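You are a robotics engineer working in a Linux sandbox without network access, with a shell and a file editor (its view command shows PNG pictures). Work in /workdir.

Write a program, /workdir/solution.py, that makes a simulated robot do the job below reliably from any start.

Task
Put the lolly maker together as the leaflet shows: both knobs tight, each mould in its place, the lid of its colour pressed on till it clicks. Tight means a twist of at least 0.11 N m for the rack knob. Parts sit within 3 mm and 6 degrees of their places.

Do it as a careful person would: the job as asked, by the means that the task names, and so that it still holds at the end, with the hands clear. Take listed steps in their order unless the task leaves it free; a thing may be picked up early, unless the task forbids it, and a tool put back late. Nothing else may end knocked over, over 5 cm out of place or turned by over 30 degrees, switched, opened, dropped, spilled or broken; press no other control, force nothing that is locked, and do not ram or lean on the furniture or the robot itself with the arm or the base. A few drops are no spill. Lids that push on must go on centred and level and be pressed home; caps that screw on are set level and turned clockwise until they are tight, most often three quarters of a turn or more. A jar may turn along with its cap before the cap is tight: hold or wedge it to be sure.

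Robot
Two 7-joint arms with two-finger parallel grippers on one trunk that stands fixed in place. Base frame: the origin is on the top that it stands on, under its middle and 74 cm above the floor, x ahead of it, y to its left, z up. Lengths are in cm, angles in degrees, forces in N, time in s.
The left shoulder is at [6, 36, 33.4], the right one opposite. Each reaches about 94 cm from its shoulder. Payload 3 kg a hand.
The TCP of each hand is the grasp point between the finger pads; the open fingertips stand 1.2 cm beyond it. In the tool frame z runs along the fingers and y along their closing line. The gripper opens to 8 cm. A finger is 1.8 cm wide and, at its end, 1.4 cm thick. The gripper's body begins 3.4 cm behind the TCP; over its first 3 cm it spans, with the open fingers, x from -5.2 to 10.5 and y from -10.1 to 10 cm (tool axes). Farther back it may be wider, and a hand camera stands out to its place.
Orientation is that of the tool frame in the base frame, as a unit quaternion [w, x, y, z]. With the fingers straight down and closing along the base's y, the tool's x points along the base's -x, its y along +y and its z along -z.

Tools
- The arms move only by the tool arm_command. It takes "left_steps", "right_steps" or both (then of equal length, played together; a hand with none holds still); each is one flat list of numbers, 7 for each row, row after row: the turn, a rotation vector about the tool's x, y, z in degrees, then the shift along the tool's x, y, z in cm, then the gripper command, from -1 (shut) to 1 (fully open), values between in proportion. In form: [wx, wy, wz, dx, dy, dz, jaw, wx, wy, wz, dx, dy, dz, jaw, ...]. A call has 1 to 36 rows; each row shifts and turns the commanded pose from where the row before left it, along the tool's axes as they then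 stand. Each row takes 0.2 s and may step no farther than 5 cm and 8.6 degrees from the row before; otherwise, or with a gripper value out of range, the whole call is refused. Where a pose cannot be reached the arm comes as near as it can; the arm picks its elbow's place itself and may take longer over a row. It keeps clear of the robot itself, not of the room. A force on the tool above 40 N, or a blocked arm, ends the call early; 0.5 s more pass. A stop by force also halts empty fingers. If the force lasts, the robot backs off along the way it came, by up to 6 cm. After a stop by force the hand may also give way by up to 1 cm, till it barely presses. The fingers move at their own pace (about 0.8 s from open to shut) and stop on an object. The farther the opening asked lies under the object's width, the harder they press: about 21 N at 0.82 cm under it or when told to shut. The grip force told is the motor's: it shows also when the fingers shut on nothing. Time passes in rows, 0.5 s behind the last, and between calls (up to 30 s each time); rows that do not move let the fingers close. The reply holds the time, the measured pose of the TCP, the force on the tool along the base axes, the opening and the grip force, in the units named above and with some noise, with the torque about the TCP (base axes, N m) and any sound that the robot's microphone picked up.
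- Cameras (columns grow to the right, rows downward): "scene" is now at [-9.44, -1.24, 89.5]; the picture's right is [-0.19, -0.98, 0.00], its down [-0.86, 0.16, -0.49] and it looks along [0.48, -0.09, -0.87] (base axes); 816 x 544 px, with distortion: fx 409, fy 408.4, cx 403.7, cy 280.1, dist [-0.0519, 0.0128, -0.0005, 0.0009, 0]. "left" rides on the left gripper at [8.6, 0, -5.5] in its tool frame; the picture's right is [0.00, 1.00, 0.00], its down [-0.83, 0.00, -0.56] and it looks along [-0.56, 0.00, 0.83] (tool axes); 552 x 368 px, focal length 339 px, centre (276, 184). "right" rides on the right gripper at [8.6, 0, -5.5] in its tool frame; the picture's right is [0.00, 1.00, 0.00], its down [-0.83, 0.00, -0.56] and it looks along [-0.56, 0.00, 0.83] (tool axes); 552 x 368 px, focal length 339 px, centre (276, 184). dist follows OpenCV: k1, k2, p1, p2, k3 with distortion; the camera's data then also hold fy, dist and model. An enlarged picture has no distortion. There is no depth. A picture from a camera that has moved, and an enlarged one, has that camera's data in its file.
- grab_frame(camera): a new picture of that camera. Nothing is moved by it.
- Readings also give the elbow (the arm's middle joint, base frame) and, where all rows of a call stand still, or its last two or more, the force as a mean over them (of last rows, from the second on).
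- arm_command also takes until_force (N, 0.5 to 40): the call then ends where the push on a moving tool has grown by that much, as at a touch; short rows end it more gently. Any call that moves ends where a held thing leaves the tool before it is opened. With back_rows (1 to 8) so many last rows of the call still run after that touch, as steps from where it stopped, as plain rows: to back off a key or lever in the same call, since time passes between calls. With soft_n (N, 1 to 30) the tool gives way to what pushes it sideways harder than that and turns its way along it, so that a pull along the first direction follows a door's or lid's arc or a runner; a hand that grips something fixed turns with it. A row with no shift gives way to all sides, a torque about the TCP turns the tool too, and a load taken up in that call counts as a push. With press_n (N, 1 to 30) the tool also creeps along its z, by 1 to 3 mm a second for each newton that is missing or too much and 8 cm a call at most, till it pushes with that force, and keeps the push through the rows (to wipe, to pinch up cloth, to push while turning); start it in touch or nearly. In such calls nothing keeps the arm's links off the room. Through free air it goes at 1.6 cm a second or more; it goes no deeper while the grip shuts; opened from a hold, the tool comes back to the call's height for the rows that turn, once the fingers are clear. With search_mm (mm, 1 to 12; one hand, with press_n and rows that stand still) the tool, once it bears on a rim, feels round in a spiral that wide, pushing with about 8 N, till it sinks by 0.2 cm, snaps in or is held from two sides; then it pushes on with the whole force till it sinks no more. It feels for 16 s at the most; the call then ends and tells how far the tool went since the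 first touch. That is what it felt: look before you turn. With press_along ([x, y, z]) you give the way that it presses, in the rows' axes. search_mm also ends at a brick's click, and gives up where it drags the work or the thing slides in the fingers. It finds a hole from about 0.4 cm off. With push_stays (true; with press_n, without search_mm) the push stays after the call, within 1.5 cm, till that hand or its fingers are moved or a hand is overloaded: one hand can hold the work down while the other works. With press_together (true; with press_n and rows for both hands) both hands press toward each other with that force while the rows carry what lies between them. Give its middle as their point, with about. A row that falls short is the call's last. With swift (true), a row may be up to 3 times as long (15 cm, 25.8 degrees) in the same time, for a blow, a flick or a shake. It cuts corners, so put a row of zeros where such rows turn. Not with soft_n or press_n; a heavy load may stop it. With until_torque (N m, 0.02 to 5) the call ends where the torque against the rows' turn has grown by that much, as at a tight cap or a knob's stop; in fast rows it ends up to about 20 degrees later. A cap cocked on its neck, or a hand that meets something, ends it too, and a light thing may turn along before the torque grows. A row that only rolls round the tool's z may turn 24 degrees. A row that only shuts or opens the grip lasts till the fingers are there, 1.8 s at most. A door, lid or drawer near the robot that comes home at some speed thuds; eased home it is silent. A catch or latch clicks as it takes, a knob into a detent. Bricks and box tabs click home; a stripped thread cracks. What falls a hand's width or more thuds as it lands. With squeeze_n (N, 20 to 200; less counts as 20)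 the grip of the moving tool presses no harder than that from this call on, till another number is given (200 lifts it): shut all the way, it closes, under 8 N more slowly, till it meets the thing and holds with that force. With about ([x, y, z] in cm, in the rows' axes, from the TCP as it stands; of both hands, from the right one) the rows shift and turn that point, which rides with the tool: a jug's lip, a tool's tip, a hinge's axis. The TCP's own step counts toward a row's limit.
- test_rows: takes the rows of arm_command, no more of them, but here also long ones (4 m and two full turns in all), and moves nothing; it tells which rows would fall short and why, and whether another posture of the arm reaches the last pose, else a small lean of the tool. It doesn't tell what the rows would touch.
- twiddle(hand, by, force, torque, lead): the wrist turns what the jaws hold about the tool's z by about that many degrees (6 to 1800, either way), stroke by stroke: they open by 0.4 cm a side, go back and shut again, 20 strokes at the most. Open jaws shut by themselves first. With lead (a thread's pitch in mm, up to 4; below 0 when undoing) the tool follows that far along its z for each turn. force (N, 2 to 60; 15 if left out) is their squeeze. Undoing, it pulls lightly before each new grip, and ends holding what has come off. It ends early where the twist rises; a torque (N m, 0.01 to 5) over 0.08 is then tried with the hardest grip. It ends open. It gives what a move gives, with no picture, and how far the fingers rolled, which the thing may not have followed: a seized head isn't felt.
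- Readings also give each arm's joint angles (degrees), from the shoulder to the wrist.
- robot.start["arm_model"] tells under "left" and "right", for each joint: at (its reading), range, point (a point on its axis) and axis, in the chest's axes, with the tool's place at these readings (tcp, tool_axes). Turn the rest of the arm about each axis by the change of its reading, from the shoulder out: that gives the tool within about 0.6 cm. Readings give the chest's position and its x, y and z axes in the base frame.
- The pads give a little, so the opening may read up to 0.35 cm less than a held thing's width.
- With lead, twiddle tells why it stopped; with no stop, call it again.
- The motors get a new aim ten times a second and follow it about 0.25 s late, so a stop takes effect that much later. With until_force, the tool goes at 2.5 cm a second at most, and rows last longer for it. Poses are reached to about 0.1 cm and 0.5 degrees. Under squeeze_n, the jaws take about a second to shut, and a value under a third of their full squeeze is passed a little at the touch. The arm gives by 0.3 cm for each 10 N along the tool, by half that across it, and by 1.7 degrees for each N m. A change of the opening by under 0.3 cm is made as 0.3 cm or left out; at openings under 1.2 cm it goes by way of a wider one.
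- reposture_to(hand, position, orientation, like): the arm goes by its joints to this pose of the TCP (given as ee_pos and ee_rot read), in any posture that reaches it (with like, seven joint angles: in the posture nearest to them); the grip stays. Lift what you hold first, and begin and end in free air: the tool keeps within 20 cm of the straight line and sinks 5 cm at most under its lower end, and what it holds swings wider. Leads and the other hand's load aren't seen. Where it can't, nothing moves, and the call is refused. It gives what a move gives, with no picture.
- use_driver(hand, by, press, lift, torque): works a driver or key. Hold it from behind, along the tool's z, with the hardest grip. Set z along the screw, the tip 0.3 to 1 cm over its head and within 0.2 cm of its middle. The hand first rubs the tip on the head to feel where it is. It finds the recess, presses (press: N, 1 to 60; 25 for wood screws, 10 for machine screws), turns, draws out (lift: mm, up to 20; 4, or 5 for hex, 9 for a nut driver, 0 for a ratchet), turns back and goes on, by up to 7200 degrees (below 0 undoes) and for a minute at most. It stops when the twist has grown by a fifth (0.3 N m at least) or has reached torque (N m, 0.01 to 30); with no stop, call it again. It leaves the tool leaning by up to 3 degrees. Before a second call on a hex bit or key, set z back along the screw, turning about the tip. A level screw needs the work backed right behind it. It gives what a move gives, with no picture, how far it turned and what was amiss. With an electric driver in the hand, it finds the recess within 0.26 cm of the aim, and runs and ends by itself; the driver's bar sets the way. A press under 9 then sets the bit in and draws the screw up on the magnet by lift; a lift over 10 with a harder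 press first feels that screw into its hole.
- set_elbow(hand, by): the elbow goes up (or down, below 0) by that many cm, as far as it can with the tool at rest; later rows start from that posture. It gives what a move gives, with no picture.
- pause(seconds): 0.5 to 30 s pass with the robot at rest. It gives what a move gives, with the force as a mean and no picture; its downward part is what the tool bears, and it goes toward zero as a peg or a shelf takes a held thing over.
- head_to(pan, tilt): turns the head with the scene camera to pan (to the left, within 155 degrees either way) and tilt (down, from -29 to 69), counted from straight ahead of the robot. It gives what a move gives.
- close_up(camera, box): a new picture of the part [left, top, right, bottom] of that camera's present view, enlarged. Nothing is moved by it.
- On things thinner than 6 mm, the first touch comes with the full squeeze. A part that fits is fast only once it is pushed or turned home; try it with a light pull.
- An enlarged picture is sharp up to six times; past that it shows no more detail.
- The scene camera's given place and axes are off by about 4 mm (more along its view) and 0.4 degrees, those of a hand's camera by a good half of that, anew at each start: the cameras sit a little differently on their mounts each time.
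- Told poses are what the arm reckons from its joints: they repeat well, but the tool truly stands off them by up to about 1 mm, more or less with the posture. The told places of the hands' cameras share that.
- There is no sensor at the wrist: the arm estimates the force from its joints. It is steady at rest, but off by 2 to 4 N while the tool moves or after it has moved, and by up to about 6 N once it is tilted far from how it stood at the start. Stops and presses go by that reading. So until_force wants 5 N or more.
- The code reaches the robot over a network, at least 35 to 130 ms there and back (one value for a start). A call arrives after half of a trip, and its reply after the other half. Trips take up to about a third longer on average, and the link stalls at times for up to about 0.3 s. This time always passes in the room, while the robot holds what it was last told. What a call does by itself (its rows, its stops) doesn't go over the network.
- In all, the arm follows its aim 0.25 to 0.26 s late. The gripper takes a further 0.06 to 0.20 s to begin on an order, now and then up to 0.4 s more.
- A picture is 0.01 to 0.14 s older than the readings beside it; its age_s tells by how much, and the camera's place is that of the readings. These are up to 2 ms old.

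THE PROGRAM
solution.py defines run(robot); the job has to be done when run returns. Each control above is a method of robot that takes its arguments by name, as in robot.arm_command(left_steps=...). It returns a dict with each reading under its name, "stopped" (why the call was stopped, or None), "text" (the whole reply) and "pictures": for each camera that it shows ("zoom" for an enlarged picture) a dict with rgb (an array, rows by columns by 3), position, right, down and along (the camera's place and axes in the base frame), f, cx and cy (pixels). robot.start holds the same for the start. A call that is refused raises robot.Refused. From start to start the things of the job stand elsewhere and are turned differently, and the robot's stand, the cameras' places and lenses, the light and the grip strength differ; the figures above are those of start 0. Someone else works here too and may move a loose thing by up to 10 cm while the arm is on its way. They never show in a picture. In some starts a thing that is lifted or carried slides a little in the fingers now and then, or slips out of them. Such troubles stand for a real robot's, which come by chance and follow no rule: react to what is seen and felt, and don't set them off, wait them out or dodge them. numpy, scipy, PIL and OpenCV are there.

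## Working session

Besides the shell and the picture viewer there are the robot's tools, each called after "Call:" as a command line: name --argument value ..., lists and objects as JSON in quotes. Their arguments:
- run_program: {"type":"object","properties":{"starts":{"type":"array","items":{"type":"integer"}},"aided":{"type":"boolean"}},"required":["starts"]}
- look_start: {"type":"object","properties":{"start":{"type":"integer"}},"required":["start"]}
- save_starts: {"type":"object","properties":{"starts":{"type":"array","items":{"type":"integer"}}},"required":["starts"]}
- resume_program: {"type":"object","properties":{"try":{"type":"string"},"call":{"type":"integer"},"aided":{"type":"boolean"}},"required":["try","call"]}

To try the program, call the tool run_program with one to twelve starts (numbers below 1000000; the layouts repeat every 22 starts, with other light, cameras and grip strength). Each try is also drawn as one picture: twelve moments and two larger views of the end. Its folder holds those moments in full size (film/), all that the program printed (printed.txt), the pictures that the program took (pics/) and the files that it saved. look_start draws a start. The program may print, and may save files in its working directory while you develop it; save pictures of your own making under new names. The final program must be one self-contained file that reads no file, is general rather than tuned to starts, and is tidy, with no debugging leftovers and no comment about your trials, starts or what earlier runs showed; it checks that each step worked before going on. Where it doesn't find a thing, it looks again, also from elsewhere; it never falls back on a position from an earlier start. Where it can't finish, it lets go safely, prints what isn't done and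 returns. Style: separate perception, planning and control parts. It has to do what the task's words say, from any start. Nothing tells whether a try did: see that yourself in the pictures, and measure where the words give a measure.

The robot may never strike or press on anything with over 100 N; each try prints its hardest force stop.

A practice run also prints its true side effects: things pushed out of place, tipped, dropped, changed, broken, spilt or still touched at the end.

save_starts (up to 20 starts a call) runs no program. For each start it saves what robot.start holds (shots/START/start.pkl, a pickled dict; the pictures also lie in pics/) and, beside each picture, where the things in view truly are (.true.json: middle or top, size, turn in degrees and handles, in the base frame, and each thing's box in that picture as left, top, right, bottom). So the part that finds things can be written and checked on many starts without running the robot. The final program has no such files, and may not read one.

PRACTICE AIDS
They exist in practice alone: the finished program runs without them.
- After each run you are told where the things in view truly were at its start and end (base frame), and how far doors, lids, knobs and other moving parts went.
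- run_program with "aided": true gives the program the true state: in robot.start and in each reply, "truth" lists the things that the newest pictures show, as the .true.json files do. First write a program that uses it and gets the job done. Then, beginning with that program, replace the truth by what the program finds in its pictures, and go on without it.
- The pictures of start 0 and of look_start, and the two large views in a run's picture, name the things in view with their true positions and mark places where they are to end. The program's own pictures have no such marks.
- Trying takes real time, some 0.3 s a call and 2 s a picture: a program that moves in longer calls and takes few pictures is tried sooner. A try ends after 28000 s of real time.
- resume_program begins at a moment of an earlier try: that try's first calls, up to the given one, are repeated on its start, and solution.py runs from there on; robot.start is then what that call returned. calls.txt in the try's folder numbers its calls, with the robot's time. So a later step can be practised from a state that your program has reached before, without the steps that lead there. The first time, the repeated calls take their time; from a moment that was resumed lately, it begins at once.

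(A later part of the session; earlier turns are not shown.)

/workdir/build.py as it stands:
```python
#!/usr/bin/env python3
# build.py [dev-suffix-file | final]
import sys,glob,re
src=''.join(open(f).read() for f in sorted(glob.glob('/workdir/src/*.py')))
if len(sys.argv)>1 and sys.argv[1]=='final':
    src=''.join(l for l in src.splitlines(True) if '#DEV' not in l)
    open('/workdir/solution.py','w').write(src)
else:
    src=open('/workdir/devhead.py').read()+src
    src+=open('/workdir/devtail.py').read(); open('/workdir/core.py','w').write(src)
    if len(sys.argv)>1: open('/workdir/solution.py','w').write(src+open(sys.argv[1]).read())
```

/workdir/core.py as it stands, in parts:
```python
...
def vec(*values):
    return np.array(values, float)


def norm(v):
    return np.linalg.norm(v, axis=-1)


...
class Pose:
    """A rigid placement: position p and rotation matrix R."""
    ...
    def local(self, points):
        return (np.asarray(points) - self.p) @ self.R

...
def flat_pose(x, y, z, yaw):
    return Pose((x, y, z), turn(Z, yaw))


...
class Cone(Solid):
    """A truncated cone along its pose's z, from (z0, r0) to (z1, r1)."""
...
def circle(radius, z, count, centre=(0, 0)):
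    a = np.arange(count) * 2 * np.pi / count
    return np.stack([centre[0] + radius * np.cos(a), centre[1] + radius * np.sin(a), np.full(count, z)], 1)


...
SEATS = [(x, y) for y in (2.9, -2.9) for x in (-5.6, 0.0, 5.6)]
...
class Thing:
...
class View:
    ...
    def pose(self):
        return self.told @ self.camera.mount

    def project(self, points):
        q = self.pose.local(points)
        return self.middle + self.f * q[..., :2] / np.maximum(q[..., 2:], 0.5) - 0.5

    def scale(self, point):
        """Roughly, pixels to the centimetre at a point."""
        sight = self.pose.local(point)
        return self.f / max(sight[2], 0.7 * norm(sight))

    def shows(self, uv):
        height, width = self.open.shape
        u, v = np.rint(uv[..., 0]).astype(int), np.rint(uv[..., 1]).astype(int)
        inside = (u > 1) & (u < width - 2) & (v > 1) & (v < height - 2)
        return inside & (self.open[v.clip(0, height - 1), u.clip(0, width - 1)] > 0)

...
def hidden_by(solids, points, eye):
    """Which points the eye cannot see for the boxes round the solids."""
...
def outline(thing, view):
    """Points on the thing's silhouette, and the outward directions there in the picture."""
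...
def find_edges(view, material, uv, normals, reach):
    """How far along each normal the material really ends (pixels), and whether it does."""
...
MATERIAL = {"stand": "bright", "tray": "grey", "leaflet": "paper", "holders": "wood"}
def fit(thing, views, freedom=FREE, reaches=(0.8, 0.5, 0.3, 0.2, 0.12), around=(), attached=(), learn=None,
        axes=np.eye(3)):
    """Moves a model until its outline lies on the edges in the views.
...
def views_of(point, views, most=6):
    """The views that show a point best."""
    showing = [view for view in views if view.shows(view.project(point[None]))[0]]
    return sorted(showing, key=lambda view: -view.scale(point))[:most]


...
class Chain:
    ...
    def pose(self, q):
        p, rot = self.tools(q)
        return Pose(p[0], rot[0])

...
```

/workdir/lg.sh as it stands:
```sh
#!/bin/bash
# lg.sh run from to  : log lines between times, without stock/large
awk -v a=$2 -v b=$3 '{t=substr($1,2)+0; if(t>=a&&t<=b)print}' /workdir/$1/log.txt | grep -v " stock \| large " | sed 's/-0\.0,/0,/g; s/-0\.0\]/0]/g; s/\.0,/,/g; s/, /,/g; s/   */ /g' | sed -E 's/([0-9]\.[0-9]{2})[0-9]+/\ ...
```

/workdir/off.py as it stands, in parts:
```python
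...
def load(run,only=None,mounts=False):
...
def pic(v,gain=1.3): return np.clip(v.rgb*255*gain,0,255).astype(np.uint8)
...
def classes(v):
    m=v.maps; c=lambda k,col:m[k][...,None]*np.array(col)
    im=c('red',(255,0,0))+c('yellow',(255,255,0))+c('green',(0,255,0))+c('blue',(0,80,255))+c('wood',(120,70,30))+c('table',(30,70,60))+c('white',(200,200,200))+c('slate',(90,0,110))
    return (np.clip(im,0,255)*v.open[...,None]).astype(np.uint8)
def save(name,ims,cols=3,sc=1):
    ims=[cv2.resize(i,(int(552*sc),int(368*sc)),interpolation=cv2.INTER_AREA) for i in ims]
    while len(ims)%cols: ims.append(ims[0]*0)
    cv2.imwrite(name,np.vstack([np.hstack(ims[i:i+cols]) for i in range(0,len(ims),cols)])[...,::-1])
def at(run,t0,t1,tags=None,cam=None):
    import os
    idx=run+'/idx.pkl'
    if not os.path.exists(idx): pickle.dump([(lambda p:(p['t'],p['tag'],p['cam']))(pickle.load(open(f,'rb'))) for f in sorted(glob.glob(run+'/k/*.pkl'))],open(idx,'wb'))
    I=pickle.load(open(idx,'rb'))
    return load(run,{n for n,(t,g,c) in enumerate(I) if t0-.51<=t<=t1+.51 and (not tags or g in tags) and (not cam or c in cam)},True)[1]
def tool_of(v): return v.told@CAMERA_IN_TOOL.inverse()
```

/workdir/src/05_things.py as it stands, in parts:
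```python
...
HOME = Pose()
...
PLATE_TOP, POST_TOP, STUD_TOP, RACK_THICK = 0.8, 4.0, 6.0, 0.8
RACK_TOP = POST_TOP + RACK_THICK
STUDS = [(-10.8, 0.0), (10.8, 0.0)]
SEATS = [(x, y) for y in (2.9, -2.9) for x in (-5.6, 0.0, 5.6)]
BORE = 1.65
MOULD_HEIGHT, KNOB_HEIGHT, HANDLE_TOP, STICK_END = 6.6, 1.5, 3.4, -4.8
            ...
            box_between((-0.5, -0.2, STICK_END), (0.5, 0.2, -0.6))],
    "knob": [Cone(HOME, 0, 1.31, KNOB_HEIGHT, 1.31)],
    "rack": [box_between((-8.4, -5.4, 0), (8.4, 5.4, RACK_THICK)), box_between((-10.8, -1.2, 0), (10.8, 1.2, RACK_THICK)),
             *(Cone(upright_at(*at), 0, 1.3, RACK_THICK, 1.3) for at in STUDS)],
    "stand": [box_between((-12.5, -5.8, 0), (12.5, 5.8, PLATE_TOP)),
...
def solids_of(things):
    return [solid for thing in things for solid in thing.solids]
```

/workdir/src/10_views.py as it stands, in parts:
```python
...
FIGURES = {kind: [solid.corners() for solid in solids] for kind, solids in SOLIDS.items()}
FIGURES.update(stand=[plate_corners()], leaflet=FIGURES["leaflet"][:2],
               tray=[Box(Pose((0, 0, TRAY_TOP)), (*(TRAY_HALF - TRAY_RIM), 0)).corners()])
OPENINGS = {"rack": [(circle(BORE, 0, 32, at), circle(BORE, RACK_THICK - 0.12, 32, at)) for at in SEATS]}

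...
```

View /workdir/v/a.png

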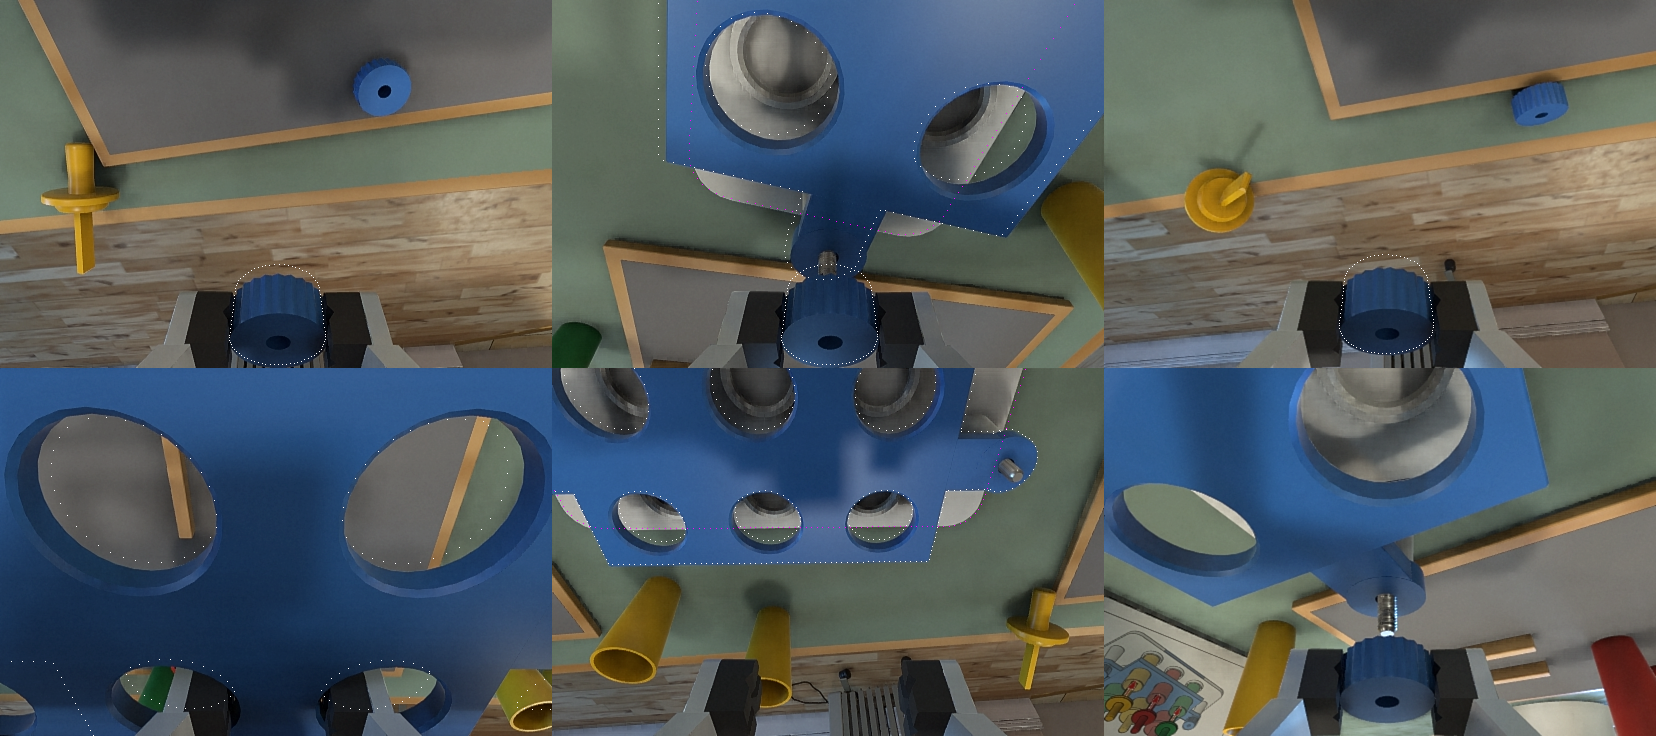

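```bash
cd /workdir && for r in 1 5; do grep -A4 "closed" runs/022_start$r/log.txt | grep "closed\|held" | grep -A1 closed | grep -v "^--" | paste - - | sed 's/-0\.0\b/0/g; s/, /,/g; s/  */ /g; s/force \[[^]]*\]//' | cut -c1-150 | head -0; awk '/closed/{c=$1" "$3" gap "$5" for "$7} /  held/{if(c){$1="";print c,$0;c=""}}' runs/022_start$r/log.txt | sed 's/, /,/g' | cut -c1-130; done; grep -h "seated\|lowered\|  press " runs/022_start1/log.txt | sed 's/, /,/g; s/  */ /g' | cut -c1-110 | tail -42
```

```text
[305] left gap 2.65 for 2.68  held [0.01,0.01,-0.09] [-0.37,0.51,-0.06] sup 0.64 0.26 7 gap 2.65
[343] left gap 2.56 for 2.62  held [-0.2,-0.0,-0.02] [0.0,-17.97,0.0] sup 0.64 0.27 7 gap 2.56
[626] left gap 2.63 for 2.62  held [0.08,0.0,-0.19] [0.0,18.5,-0.0] sup 0.76 0.45 4 gap 2.63
[870] right gap 3.49 for 3.35  held [-0.07,-0.02,-0.1] [-0.12,-1.4,-0.0] sup 1.0 0.51 1 gap 3.49
[932] right gap 3.49 for 3.35  held [0.1,0.01,0.02] [0.33,-0.8,-0.0] sup 1.0 0.51 1 gap 3.49
[966] right gap 3.51 for 3.35  held [-0.06,0.01,0.02] [-0.17,-0.46,-0.01] sup 0.91 0.52 1 gap 3.51
[1008] left gap 3.47 for 3.35  held [-0.02,-0.01,-0.05] [-0.18,-1.82,-0.0] sup 1.0 0.51 1 gap 3.47
[1042] left gap 3.49 for 3.35  held [-0.03,-0.01,-0.01] [0.19,-1.2,0.0] sup 1.0 0.51 1 gap 3.49
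[1332] right gap 3.49 for 3.35  held [0.12,-0.0,0.04] [-0.18,-1.74,-0.0] sup 0.97 0.52 1 gap 3.49
[1374] left gap 3.49 for 3.35  held [0.01,-0.01,0.02] [-0.1,-2.23,-0.0] sup 1.0 0.52 1 gap 3.49
[1408] left gap 1.44 for 1.45  held [-0.06,-0.0,0.16] [0.0,0.62,-21.19] sup 0.9 0.5 1 gap 1.44
[1637] left gap 1.48 for 1.45  held [-0.01,-0.02,0.13] [0.3,2.96,0.98] sup 0.83 0.5 1 gap 1.48
[2234] left gap 1.48 for 1.45  held [0.09,-0.01,-0.01] [-0.25,-0.36,28.85] sup 0.75 0.5 7 gap 1.48
[2513] left gap 0.4 for 0.5  held [-0.02,0.02,-0.13] [2.86,0.76,1.39] sup 0.9 0.67 1 gap 0.4
[2534] right gap 1.48 for 1.45  held [0.07,-0.02,-0.15] [-0.31,0.33,11.56] sup 0.96 0.48 1 gap 1.48
[2582] left gap 1.4 for 1.45  held [0.05,0.01,-0.01] [-0.06,1.82,27.62] sup 0.88 0.5 1 gap 1.48
[2618] left gap 0.4 for 0.5  held [0.0,0.0,0.0] [0.0,0.0,-0.0] sup 0.0 0.0 1 gap 0.4
[2637] right gap 1.48 for 1.45  held [0.0,0.01,-0.09] [-0.21,0.12,-0.85] sup 0.85 0.49 1 gap 1.48
[224] left gap 2.65 for 2.68  held [0.04,-0.0,-0.22] [-0.57,1.06,-0.43] sup 0.65 0.25 7 gap 2.65
[273] left gap 2.58 for 2.62  held [0.21,-0.0,-0.35] [0.0,17.64,0.0] sup 0.95 0.41 4 gap 2.55
[670] left gap 2.41 for 2.62  held [-0.01,0.0,-0.01] [0.0,0.04,-0.0] sup 0.41 0.37 7 gap 2.41
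[1006] left gap 3.47 for 3.35  held [0.01,0.0,-0.05] [0.7,-1.66,0.02] sup 1.0 0.51 1 gap 3.47
[1058] right gap 3.5 for 3.35  held [0.0,-0.02,-0.04] [-0.44,-0.8,-0.01] sup 0.88 0.51 1 gap 3.5
[1096] right gap 3.5 for 3.35  held [-0.02,-0.0,-0.06] [0.3,-0.34,0.0] sup 0.95 0.51 1 gap 3.5
[1146] left gap 3.4 for 3.35  held [0.07,-0.0,-0.07] [0.08,-1.98,-0.03] sup 1.0 0.49 1 gap 3.4
[1203] left gap 3.5 for 3.35  held [0.05,0.02,-0.16] [-0.26,-1.62,0.04] sup 1.0 0.42 1 gap 3.5
[1243] left gap 3.37 for 3.35  held [0.08,0.01,-0.24] [0.56,-2.42,0.02] sup 1.0 0.48 1 gap 3.37
[1299] left gap 3.47 for 3.35  held [0.1,-0.0,-0.0] [0.27,-1.98,0.01] sup 1.0 0.51 1 gap 3.47
[1337] left gap 1.5 for 1.45  held [0.04,-0.02,0.01] [0.38,0.54,-34.75] sup 0.79 0.49 2 gap 1.5
[1380] left gap 1.5 for 1.45  held [0.08,0.0,-0.04] [0.05,-0.27,-21.25] sup 1.0 0.49 1 gap 1.5
[1422] left gap 1.43 for 1.45  held [-0.21,-0.0,0.05] [-0.59,0.03,15.79] sup 0.99 0.48 1 gap 1.43
[1459] left gap 1.05 for 0.5  held [0.0,0.0,0.0] [-0.0,-0.0,0.0] sup 0.0 0.06 1 gap 1.05
[1481] right gap 1.5 for 1.45  held [0.05,0.0,0.02] [0.37,2.5,6.23] sup 0.8 0.5 1 gap 1.5
[1540] left gap 1.39 for 1.45  held [-0.13,0.0,0.11] [0.07,-0.52,9.91] sup 0.99 0.49 1 gap 1.43
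[1577] left gap 0.41 for 0.5  held [0.0,0.0,0.0] [0.0,0.0,0.0] sup 0.0 0.01 1 gap 0.41
[1601] right gap 1.46 for 1.45  held [0.09,-0.02,0.05] [-0.19,0.36,3.06] sup 0.99 0.51 1 gap 1.46
[327] lowered [0.04,-0.08,0.09] force [-0.9,0.7,2.3]
[330] seated rack [-0.02,-0.06,-0.02] tilt 0.09 sup 0.67 0.72
[384] lowered [0.35,0.18,0.59] force [-0.7,2.0,0.2]
[388] seated knob [-0.0,-0.01,0.13] tilt 0.3 sup 0.41 1.0
[603] seated knob [-0.01,-0.01,0.09] tilt 0.16 sup 0.53 1.0
[644] lowered [0.06,0.04,0.83] force [-0.5,0.7,-1.3]
[647] seated knob [0.0,-0.0,-0.89] tilt 0.1 sup 0.4 0.87
[850] seated knob [0.0,-0.0,0.07] tilt 0.17 sup 0.52 1.0
[914] lowered [0.23,0.03,-0.06] force [0.3,-1.2,-0.2]
[918] seated red mould [-0.0,-0.0,-0.31] tilt 0.16 sup 0.7 0.51
[952] lowered [-0.06,-0.04,0.07] force [1.3,-0.8,1.9]
[956] seated yellow mould [0.01,0.0,0.04] tilt 0.37 sup 0.65 0.52
[985] lowered [0.01,0.05,0.12] force [-0.2,-0.9,1.1]
[988] seated green mould [0.02,0.0,0.06] tilt 0.39 sup 0.73 0.55
[1027] lowered [0.01,-0.02,0.18] force [-0.3,-1.4,0.0]
[1030] seated green mould [-0.01,-0.01,-0.4] tilt 0.68 sup 0.75 0.51
[1063] lowered [0.02,-0.0,0.17] force [0.9,-0.4,0.6]
[1067] seated red mould [0.01,0.01,0.42] tilt 0.53 sup 0.89 0.58
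[1355] lowered [0.04,0.0,0.1] force [0.1,-1.0,1.9]
[1359] seated red mould [0.01,-0.01,0.37] tilt 0.38 sup 0.8 0.57
[1395] lowered [-0.01,-0.07,0.08] force [0.9,0.2,0.6]
[1399] seated yellow mould [-0.01,0.01,0.27] tilt 0.37 sup 0.85 0.54
[1620] lowered [-0.01,-0.06,0.06] force [2.7,-0.4,1.6]
[1622] press 12 [40.67,-0.46,9.51] [0.8,2.6,9.9]
[1626] seated red lid [-0.0,-0.01,-0.21] tilt 0.35 sup 0.98 0.92
[2217] lowered [0.01,-0.14,-0.0] force [1.4,0.8,1.8]
[2218] press 12 [43.57,4.42,9.58] [-0.5,3.6,10.4]
[2222] seated yellow lid [-0.01,0.0,-0.08] tilt 0.23 sup 0.94 0.9
[2254] lowered [0.03,-0.01,0.02] force [0.5,-0.4,1.3]
[2256] press 12 [46.4,9.27,9.5] [-1.5,-0.7,11.2]
[2260] seated green lid [0.01,0.01,-0.19] tilt 0.44 sup 0.88 0.91
[2562] lowered [0.03,0.05,0.07] force [-1.3,-1.6,1.3]
[2563] press 12 [45.59,-3.47,9.51] [-3.6,-1.9,11.4]
[2568] seated green lid [0.01,-0.03,-0.09] tilt 0.05 sup 0.83 0.92
[2602] lowered [-0.05,-0.01,0.01] force [2.5,-0.5,1.5]
[2603] press 12 [48.35,1.56,9.52] [1.6,0.0,11.9]
[2608] seated red lid [-0.01,-0.02,-0.02] tilt 0.36 sup 0.79 0.9
[2664] lowered [0.07,0.09,0.2] force [0.6,-2.1,1.1]
[2666] press 12 [51.37,6.2,9.58] [0.6,-2.7,11.4]
[2670] seated yellow lid [0.01,0.01,-0.0] tilt 0.44 sup 0.83 0.96
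```

```bash
cd /workdir && cat > _e.py <<'E'
from off import *
r0,r1,r5='runs/022_start0','runs/022_start1','runs/022_start5'
def crop(v,p,w):
    c=v.project(vec(*p)); s=v.scale(vec(*p))*w/2
    M=np.array([[2*s/368,0,c[0]-s*1.5],[0,2*s/368,c[1]-s]])
    return cv2.warpAffine(pic(v,1.8),M,(552,368),flags=cv2.INTER_CUBIC|cv2.WARP_INVERSE_MAP)
ims=[crop(at(r5,664,664)[0],(79.9,11.4,1.1),4),crop(at(r5,267,267)[0],(73.25,6.2,1.55),4)]
for r,t in ((r1,343+3),(r1,629),(r5,674)):
    v=at(r,t-2,t+2,['held'])[0]; ims.append(crop(v,tool_of(v)((0,0,0.2)),4.5))
v=at(r1,603,603,['seated'])[0]; ims.append(crop(v,(40.3,-6.3,5.5),5))
save('v/a.png',ims,3,.8)
E
python _e.py
```

```text
(no output)
```

View /workdir/v/a.png

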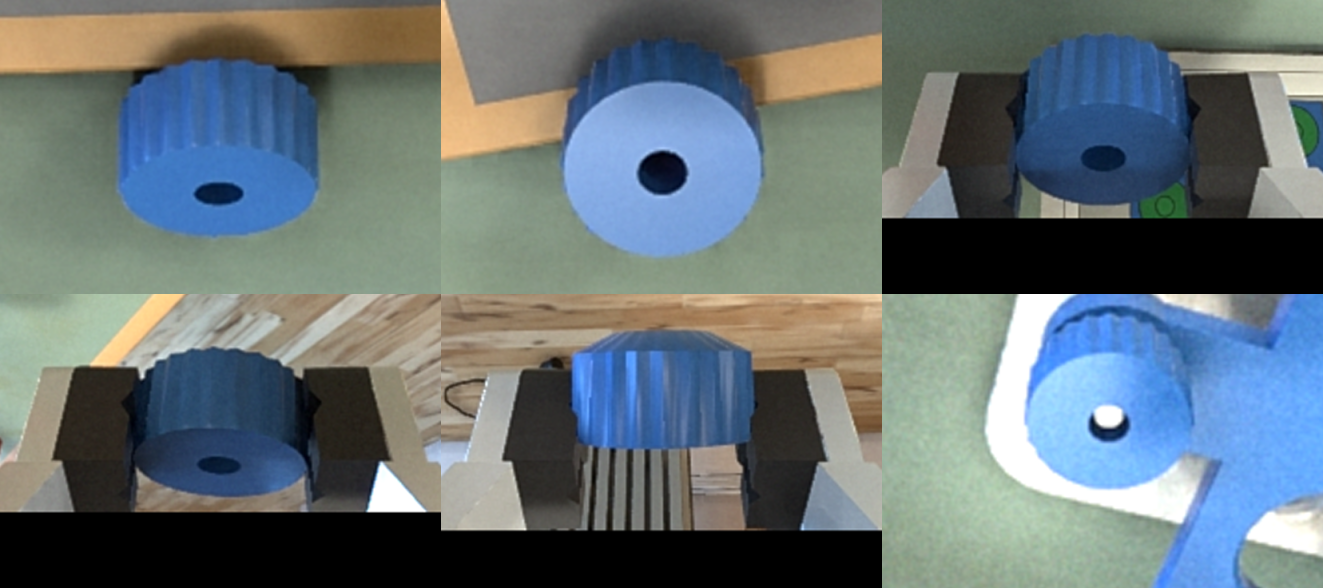

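```bash
cd /workdir && cat > _e.py <<'E'
import json,glob
out=[]
for n in range(22):
    T=json.load(open(glob.glob(f'shots/{n}/pics/*scene*.true.json')[0])); T=T if isinstance(T,list) else T.get('things',T)
    out.append((n,[t.get('tilt') for t in T if 'knob' in t['name']]))
print(out); print([t for t in T if 'knob' in t['name'] or 'rack' in t['name'] or 'stand' in t['name']][:3])
E
python _e.py | cut -c1-900
cat > shape.py <<'E'
from off import *
import core
def resid(thing,views,around=()):
    R=[]
    for v in views:
        P,n=outline(thing,v); uv=v.project(P); vis=v.shows(uv)&~hidden_by(around,P,v.pose.p)
        if not vis.any(): continue
        sc=v.f/v.pose.local(P[vis])[:,2]
        off,ok=find_edges(v,MATERIAL.get(thing.kind,thing.colour),uv[vis],n[vis],max(2.5,.2*sc.mean()))
        R.append(np.column_stack([thing.pose.local(P[vis]),off/sc])[ok])
    return np.vstack(R)
E
cat > _e.py <<'E'
from shape import *
for r,tags in (('runs/022_start0',['confirm']),('runs/022_start1',['confirm']),('runs/022_start5',['confirm']),('runs/022_start0',['seated']),('runs/022_start1',['seated']),('runs/022_start5',['seated'])):
    v=at(r,0,400,tags)[0]
    p={'0':[(22.3,-17.3,1.8,45),(46.5,.4,4,40)],'1':[(20.9,-16,1.8,46),(45.8,3.1,4,54)],'5':[(22.3,-17.3,1.8,45),(44.1,1.1,4,45)]}[r[-1]][tags==['seated']]
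    v.camera.slack=.01
    f=fit(Thing('rack','blue',flat_pose(*p)),[v],(1,1,.01,.01,.01,3),(.8,.5,.3,.2,.2)); R=resid(f.thing,[v])
    d=np.min([norm(R[:,:2]-h) for h in SEATS],0); hole=d<1.8; lo=R[:,2]<.3
    m=lambda k:(round(float(np.median(R[k,3])),3),int(k.sum())) if k.any() else None
    print(r[-1],tags,np.round(f.thing.pose.p-p[:3],2),round(f.thing.pose.yaw-p[3],1),'hole lo',m(hole&lo),'hi',m(hole&~lo),'y',m(~hole&(abs(R[:,1])>5.35)&(abs(R[:,0])<8.2)),'x',m(~hole&(abs(abs(R[:,0])-8.4)<.05)),'neck',m((abs(R[:,0])>8.6)&(abs(R[:,0])<10.2)),'lug',m(abs(R[:,0])>11))
E
python _e.py
```

```text
[(0, [0, 0]), (1, [0, 0]), (2, [0, 0]), (3, [0, 0]), (4, [39, 0]), (5, [35, 0]), (6, [0, 0]), (7, [0, 24]), (8, [0, 0]), (9, [0, 0]), (10, [34, 0]), (11, [0, 0]), (12, [0, 0]), (13, [0, 0]), (14, [0, 0]), (15, [0, 0]), (16, [0, 0]), (17, [0, 0]), (18, [0, 36]), (19, [16, 0]), (20, [0, 0]), (21, [0, 0])]
[{'name': 'lolly stand', 'centre': [43.6, 6.5, 3.0], 'size': [25.0, 11.6, 6.0], 'yaw': 35.0, 'tilt': 0, 'foot_top_z': [0.0, 6.0], 'box': [335, 224, 425, 316]}, {'name': 'mould rack', 'centre': [20.6, -17.0, 2.2], 'size': [24.2, 10.8, 0.8], 'yaw': 46.0, 'tilt': 0, 'foot_top_z': [1.8, 2.6], 'box': [437, 316, 530, 402]}, {'name': 'rack knob', 'centre': [80.1, 14.5, 1.6], 'size': [2.7, 2.7, 1.5], 'yaw': 54.0, 'tilt': 0, 'foot_top_z': [0.8, 2.3], 'box': [351, 152, 360, 161]}]
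0 ['confirm'] [-0.2  -0.01 -0.  ] -0.1 hole lo (-0.088, 111) hi (-0.026, 65) y (-0.021, 57) x (-0.007, 48) neck (-0.01, 22) lug (0.027, 17)
1 ['confirm'] [-0.12  0.04 -0.  ] 0.3 hole lo (-0.082, 111) hi (-0.011, 68) y (-0.012, 57) x (-0.004, 50) neck (-0.01, 21) lug (0.036, 17)
5 ['confirm'] [-0.12 -0.08 -0.  ] -0.0 hole lo (-0.084, 108) hi (-0.014, 65) y (-0.019, 57) x (-0.004, 48) neck (-0.01, 21) lug (0.036, 16)
0 ['seated'] [ 0.03 -0.1  -0.  ] 0.2 hole lo (-0.092, 106) hi (-0.012, 60) y (-0.02, 57) x (-0.013, 38) neck (-0.011, 14) lug (0.025, 16)
1 ['seated'] [ 0.02 -0.11 -0.  ] -0.8 hole lo (-0.096, 112) hi (-0.014, 67) y (-0.01, 57) x (-0.015, 43) neck (-0.012, 16) lug (0.037, 15)
5 ['seated'] [-0.08 -0.05 -0.  ] -0.5 hole lo (-0.096, 108) hi (-0.014, 64) y (-0.009, 57) x (-0.009, 39) neck (-0.024, 13) lug (0.033, 16)
```

```bash
cd /workdir && sed -i "s/| cut -c1/| sed 's\/STOP stopped in row\/STOP row\/; s\/the force on the tool changed by as much as was asked\/force\/; s\/arm_command \/\/' | cut -c1/" lg.sh; ./lg.sh runs/022_start1 1060 2510 130 | grep -v "advance\|held\|closed\|joint\|lowered\|seated" | head -90
```

```text
[1063] STOP row 2 (left hand): force 
[1067] stand [0,-0.07,-0.01] 0.13 sup 0.65 0.53
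[1067] TROUBLE the red mould does not sit in its place
[1078] stand [0.01,-0.01,0] -0.06 sup 0.54 0.53
[1078] missing 1 sweep False [[45,-9.75,0.0],[59.25,32.25,0.0],[79.5,37.5,0.0],[36,-30,0.0]]
[1125] stand [0.1,-0.01,0.0] 0.08 sup 0.64 0.46
[1125] missing 1 sweep True [[23.66,45.16,0.0],[8.7,14.53,0.0],[40.01,64.53,0.0],[10.16,-39.56,0.0],[8.34,33.1,0.0],[28.34,23.7,0.
[1209] stand [0,0,0.0] -0.01 sup 0.76 0.44
[1209] missing 1 sweep False [[81.75,38.85,0.0],[59.25,32.25,0.0],[46,-8,0.0],[-3,13.5,0.0],[36,-30,0.0]]
[1309] stand [0.01,-0.02,0.0] 0.02 sup 0.75 0.41
[1309] STEP the red mould at the front middle
[1309] pick red mould [48.32,1.5,4.11] tilt 0.0 right place 0 3.35 5.35 cost 3.4 [0.78,25.82,40.86,123.06,-26.37,39.9,-38.32]
[1327] confirm red mould [48.32,1.5,4.11] shift 0.05 sup 0.83 0.55 share 0.59
[1334] STEP the red mould at the front middle
[1334] place right [48.3,1.65,6.28] tilt 1.75 4.75 cost 1.0 [-2.46,20.69,45.7,121.97,-22.96,46.13,-51.16]
[1337] stand [0.02,-0.13,0.01] -0.07 sup 0.64 0.46
[1345] stand [0,0.11,0.01] -0.1 sup 0.6 0.29
[1355] STOP row 2 (right hand): force 
[1359] stand [0.01,-0.12,0.01] 0.09 sup 0.63 0.56
[1359] STEP the yellow mould at the front right
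[1359] pick yellow mould [34.83,-26.22,4.11] tilt 0.0 left place 0 3.35 5.35 cost 4.32 [41.13,40.98,28.58,93.82,-23.69,51.33,-28.1
[1369] confirm yellow mould [34.83,-26.22,4.11] shift 0.02 sup 1.0 1.0 share 0.89
[1376] STEP the yellow mould at the front right
[1376] place left [51.32,6.05,6.27] tilt 2.23 4.75 cost 1.11 [-6.7,15.52,40.96,126.26,-16.49,44.84,-30.7]
[1381] stand [-0.08,0.17,0.0] 0.11 sup 0.69 0.47
[1387] stand [0.04,0.02,0.01] 0.08 sup 0.55 0.34
[1395] STOP row 3 (left hand): force 
[1399] stand [-0.03,0.02,0.01] -0.1 sup 0.66 0.49
[1399] STEP the red lid at the back left
[1399] pick red lid [66.09,27.93,5.44] tilt 0.0 left place 0 1.45 3.65 cost 3.91 [-8.23,26.05,16.39,114.83,-10.99,40.57,-40.88]
[1404] confirm red lid [66.09,27.93,5.44] shift 0.03 sup 1.0 0.84 share 0.76
[1410] STEP the red lid at the back left
[1410] place left [40.57,-0.29,9.71] tilt 0.61 2.85 cost 1.37 [-34.09,25.38,80.8,134,-34.34,47.66,-126.53]
[1418] stand [-0.02,0,0.0] 0.31 sup 0.53 0.34
[1424] stand [0.06,-0.01,0.02] 0.12 sup 0.45 0.28
[1424] stand [-0.14,-0.06,0] -0.41 sup 0.09 0.29
[1424] TROUBLE the stand is not where it was
[1450] stand [0.07,-0.17,0.01] -0.42 sup 0.5 0.45
[1450] missing 2 sweep False [[81,36.5,0.0],[47.4,-6,0.0],[58.8,32.4,0.0],[54,3,0.0],[84,27,0.0]]
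[1477] stand [0.01,0,0.02] 0.05 sup 0.65 0.46
[1477] missing 1 sweep True [[13.34,-35.47,0.0],[23.66,45.16,0.0],[8.68,5.53,0.0],[42.63,65.25,0.0],[7.93,28.7,0.0],[28.34,23.7,0.
[1540] stand [0,0,0.02] 0.0 sup 0.65 0.46
[1540] missing 1 sweep False [[80.25,37,0.0],[47.4,-6,0.0],[58.8,32.4,0.0],[1.8,-42,0.0],[54,3,0.0]]
[1577] stand [-0.02,0.01,0.01] 0.0 sup 0.58 0.47
[1577] STEP the red lid at the back left
[1577] place left [40.67,-0.46,9.63] tilt 1.03 2.85 cost 1.71 [-33.54,27.6,80.62,133.11,-36.4,49.24,-136.52]
[1606] stand [-0.08,0.16,0.01] 0.36 sup 0.56 0.36
[1612] stand [0.16,-0.11,0.02] -0.05 sup 0.53 0.28
[1620] STOP row 11 (left hand): force 
[1622] {'heard': 'snap'}
[1622] press 12 [40.67,-0.46,9.51] [0.8,2.6,9.9]
[1626] stand [-0.14,0.06,0.01] 0.11 sup 0.53 0.35
[1626] STEP the yellow lid at the back middle
[1626] pick yellow lid [76.78,27.79,5.48] tilt 0.0 left place 0 1.45 3.65 cost 4.16 [-22.61,49.21,38.3,84.99,-33.73,57.68,-138.83]
[1632] confirm yellow lid [76.78,27.79,5.48] shift 0.17 sup 0.98 0.83 share 0.9
[1639] STEP the yellow lid at the back middle
[1639] place left [43.51,4.51,9.68] tilt 2.98 2.85 cost 1.27 [-43.23,24.58,82.87,135.36,-30.68,48,-118.19]
[1646] stand [-0.04,-0.11,0] -0.38 sup 0.59 0.38
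[1652] stand [0.06,0.11,0.02] 0.3 sup 0.45 0.34
[1652] stand [-0.35,-0.99,0] -0.09 sup 0.56 0.35
[1652] TROUBLE the stand is not where it was
[1680] stand [0.14,-0.01,0] 0.02 sup 0.52 0.47
[1680] missing 2 sweep False [[47.4,-6,0.0],[58.8,32.4,0.0],[80.4,37.8,0.0],[54,3,0.0]]
[1706] stand [0.04,0.02,0.02] 0.03 sup 0.65 0.47
[1706] missing 1 sweep True [[13.34,-35.47,0.0],[9.28,5.47,0.0],[23.66,45.16,0.0],[43.7,64.89,0.0],[7.93,28.7,0.0],[27.63,-32.61,0
[1767] stand [0,0,0.02] 0.0 sup 0.65 0.47
[1767] missing 1 sweep False [[79.91,37.64,0.0],[47.4,-6,0.0],[58.8,32.4,0.0],[3,-43.5,0.0],[54,3,0.0]]
[1799] stand [-0.01,-0.01,0.01] 0.01 sup 0.62 0.47
[1799] STEP the yellow lid at the back middle
[1799] place left [43.59,4.53,9.73] tilt 1.65 2.85 cost 1.61 [-40.09,11.5,79.14,138.1,-14.96,40.52,-83.35]
[1828] stand [-0.11,0.06,0.0] -0.04 sup 0.61 0.32
[1834] stand [0.07,0.03,0.01] -0.11 sup 0.49 0.23
[1834] stand [-0.18,-0.74,0] -0.33 sup 0.2 0.33
[1834] TROUBLE the stand is not where it was
[1862] stand [0.12,-0.05,0] 0.06 sup 0.54 0.48
[1862] missing 2 sweep False [[58.8,32.4,0.0],[80.4,37.8,0.0],[46.5,-7.5,0.0],[54,3,0.0]]
[1886] stand [0.01,0.02,0.02] 0.01 sup 0.65 0.46
[1886] missing 1 sweep True [[10.01,-25.47,0.0],[11.78,13.6,0.0],[23.66,45.16,0.0],[44.42,68.1,0.0],[13.34,-44.91,0.0],[7.72,32.03
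[1947] stand [0,0,0.02] -0.0 sup 0.65 0.46
[1947] missing 1 sweep False [[80.67,37.83,0.0],[4.5,-43.5,0.0],[58.8,32.4,0.0],[46.5,-7.5,0.0],[15.75,-54,0.0]]
[1994] stand [-0.01,-0.01,0.02] -0.0 sup 0.62 0.44
[1994] STEP the yellow lid at the back middle
[1994] place left [43.59,4.5,9.74] tilt 1.74 2.85 cost 1.6 [-39.65,11.17,78.72,138.07,-14.29,40.47,-82.24]
[2022] stand [-0.09,0.06,0.0] -0.03 sup 0.63 0.32
[2028] stand [0.08,0,0.02] -0.04 sup 0.49 0.22
[2028] stand [-0.11,-0.5,0] -0.2 sup 0.14 0.31
[2028] TROUBLE the stand is not where it was
[2056] stand [0.08,-0.07,0] 0.04 sup 0.54 0.48
[2056] missing 2 sweep False [[47.4,-6,0.0],[58.8,32.4,0.0],[80.4,37.8,0.0],[54,3,0.0]]
[2083] stand [0.03,0.03,0.02] 0.0 sup 0.67 0.48
```

```bash
cd /workdir && python - <<'E'
p='src/05_things.py'; s=open(p).read()
s=s.replace('''"knob": [Cone(HOME, 0, 1.31, KNOB_HEIGHT, 1.31)],''','''"knob": [Cone(HOME, 0.3, 1.31, KNOB_HEIGHT, 1.31), Cone(HOME, 0, 0.75, 0.3, 1.31)],''')
s=s.replace("0, 1.3, RACK_THICK, 1.3) for at in STUDS","0, 1.34, RACK_THICK, 1.34) for at in STUDS").replace("BORE = 1.65","BORE = 1.66")
open(p,'w').write(s)
p='src/10_views.py'; s=open(p).read()
s=s.replace("circle(BORE, 0, 32, at)","circle(BORE, 0.12, 32, at)")
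s=s.replace('''leaflet=FIGURES["leaflet"][:2],''','''leaflet=FIGURES["leaflet"][:2], knob=[np.vstack(FIGURES["knob"])],''')
open(p,'w').write(s)
E
./build.py d0.py; cat >> shape.py <<'E'
def overlay(v,pieces,around=(),gain=1.4,reach=.15):
    im=pic(v,gain).copy()
    for t in pieces:
        P,n=outline(t,v); uv=v.project(P); vis=v.shows(uv)&~hidden_by([*around,*solids_of(o for o in pieces if o is not t)],P,v.pose.p)
        if not vis.any(): continue
        sc=v.scale(t.centre); off,ok=find_edges(v,MATERIAL.get(t.kind,t.colour),uv[vis],n[vis],max(2.5,reach*sc))
        for (x,y),o,k in zip(uv[vis],off,ok): cv2.circle(im,(int(round(x)),int(round(y))),1,(255,0,255) if not k else (255,255,255) if abs(o)<max(1.3,.06*sc) else (0,255,255),-1)
    return im
PLAN='red yellow green green red yellow'.split()
def assembly(nm,nl,knobs=2):
    return [Thing('rack','blue',Pose((0,0,POST_TOP)))]+[Thing('knob','blue',Pose((*s,RACK_TOP))) for s in STUDS[:knobs]]+[Thing('mould',c,Pose((*s,PLATE_TOP))) for c,s in zip(PLAN[:nm],SEATS)]+[Thing('lid',c,Pose((*s,7.4))) for c,s in zip(PLAN[:nl],SEATS)]
E
cat > _e.py <<'E'
from shape import *
r='runs/022_start1'; ims=[]
for t,k,nm,nl in ((1399,0,6,0),(1424,0,6,0),(1424,1,6,0),(1652,0,6,1),(1652,1,6,1),(2222,0,6,2)):
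    v=at(r,t,t)[k]; M=assembly(nm,nl)
    f=fit(Thing('stand','white',flat_pose(45.9,2.95,0,59)),[v],(.6,.6,.02,.01,.01,3),attached=M); print(f.thing.pose.p,f.thing.pose.yaw,f.support,f.seen)
    ims.append(overlay(v,[f.thing]+[m.at(f.thing.pose@m.pose) for m in M]))
save('v/a.png',ims,3,1)
E
python _e.py
```

```text
[45.83  3.03  0.01] 59.00283251378114 0.6916129032258065 0.47284929835265405
[45.87  3.04  0.03] 59.4340196150995 0.4320785597381342 0.3068809643395279
[45.62  2.88 -0.  ] 59.93946078598888 0.0893169877408056 0.28882144663631765
[45.86  3.03  0.02] 59.241386773223645 0.42396907216494845 0.36777251184834125
[45.29  1.94 -0.  ] 58.89139784362945 0.5442708333333334 0.3615819209039548
[45.82  2.96 -0.01] 59.03268238206025 0.7054263565891473 0.3317901234567901
```

View /workdir/v/a.png

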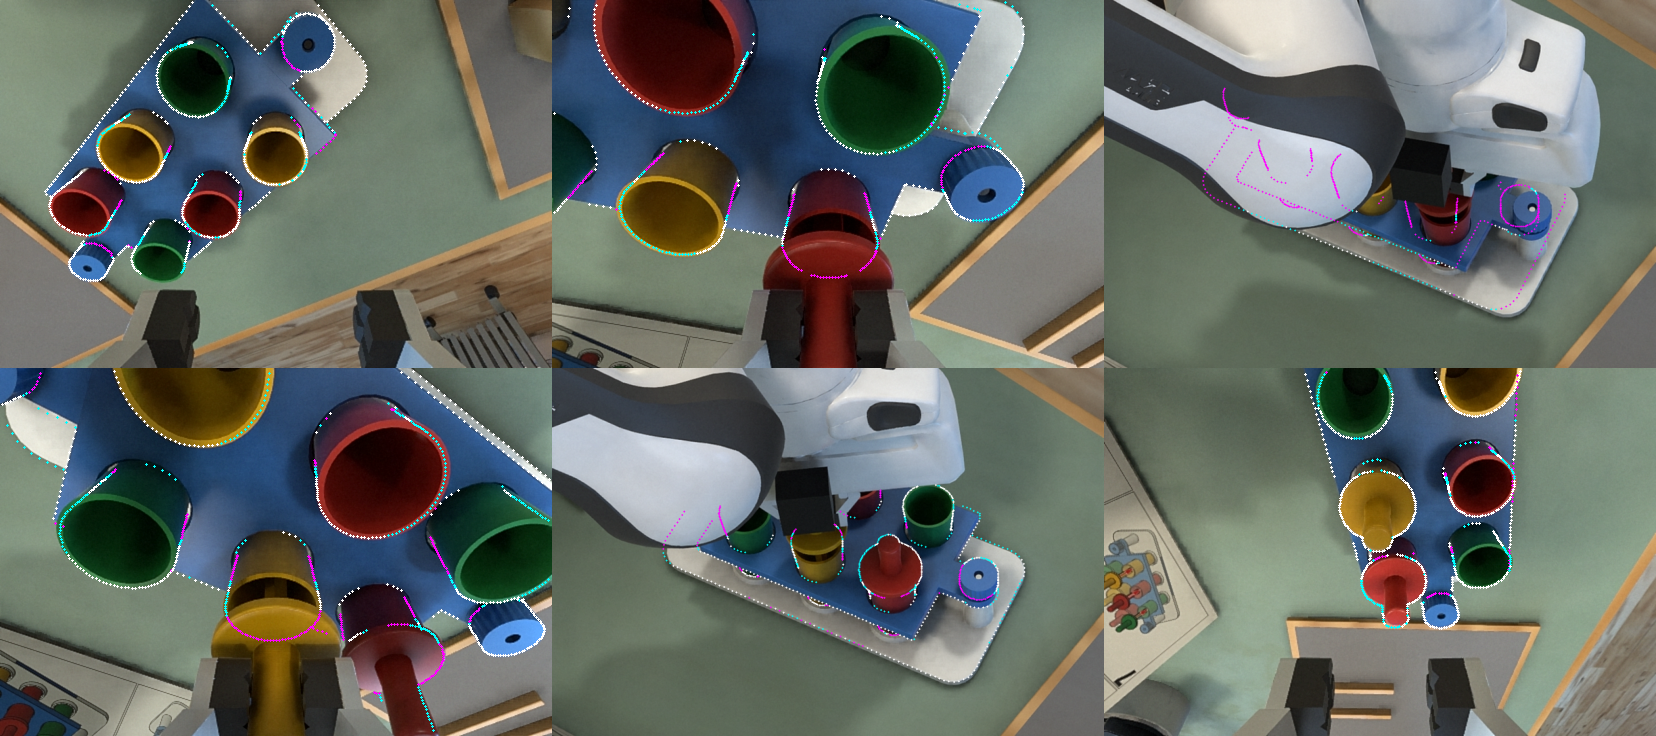

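```bash
cd /workdir && grep -n "stock\|missing" runs/022_start1/log.txt | head -32 | grep -v "mould\|tray" | sed 's/, /,/g' | cut -c1-130 | tail -14; cat > _e.py <<'E'
from shape import *
r='runs/022_start1'; V=at(r,80,290,['survey'])
def crop(v,p,w):
    c=v.project(vec(*p)); s=v.scale(vec(*p))*w/2
    M=np.array([[2*s/368,0,c[0]-s*1.5],[0,2*s/368,c[1]-s]])
    return [cv2.warpAffine(i,M,(552,368),flags=cv2.INTER_CUBIC|cv2.WARP_INVERSE_MAP) for i in (pic(v,1.5),classes(v))]
ims=[]
for p in ((62.3,34.6,2.2),(82,39.4,2.3)):
    c=[crop(v,p,14) for v in views_of(vec(*p),V,4)]; ims+=[a for a,b in c]+[b for a,b in c]
save('v/a.png',ims,4,.55)
E
python _e.py
```

```text
21:[174]   stock red lid [71.35,22.65,5.43] tilt 0.0 head 118.37
23:[174]   stock red lid [66.04,27.99,5.46] tilt 0.0 head -160.05
26:[174]   stock yellow lid [76.65,27.96,5.47] tilt 0.0 head 119.04
27:[174]   stock yellow lid [62.25,34.63,2.18] tilt 100.63 head -81.13
31:[174]   stock green lid [71.38,33.25,5.43] tilt 0.0 head 17.8
32:[174]   stock knob [77.24,10.57,1.69] tilt 11.23 head -23.56
33:[174]   stock knob [53.96,28.97,0.75] tilt 0.0 head 176.75
34:[174] missing 1 sweep False [[81.24,38.84,0.0],[48.0,-21.43,0.0],[56.25,29.25,0.0],[60.0,-3.0,0.0],[15.0,-49.5,0.0]]
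39:[264]   stock holders [71.37,22.66,0.01] tilt 0.0 head 45.02
42:[264]   stock rack [20.73,-15.98,1.79] tilt 0.2 head 46.3
43:[264]   stock red lid [66.06,27.96,5.47] tilt 0.0 head -162.39
45:[264]   stock red lid [71.36,22.66,5.43] tilt 0.0 head 59.01
48:[264]   stock yellow lid [76.66,27.94,5.47] tilt 0.0 head 116.65
49:[264]   stock yellow lid [62.25,34.62,2.18] tilt 100.79 head -81.16
```

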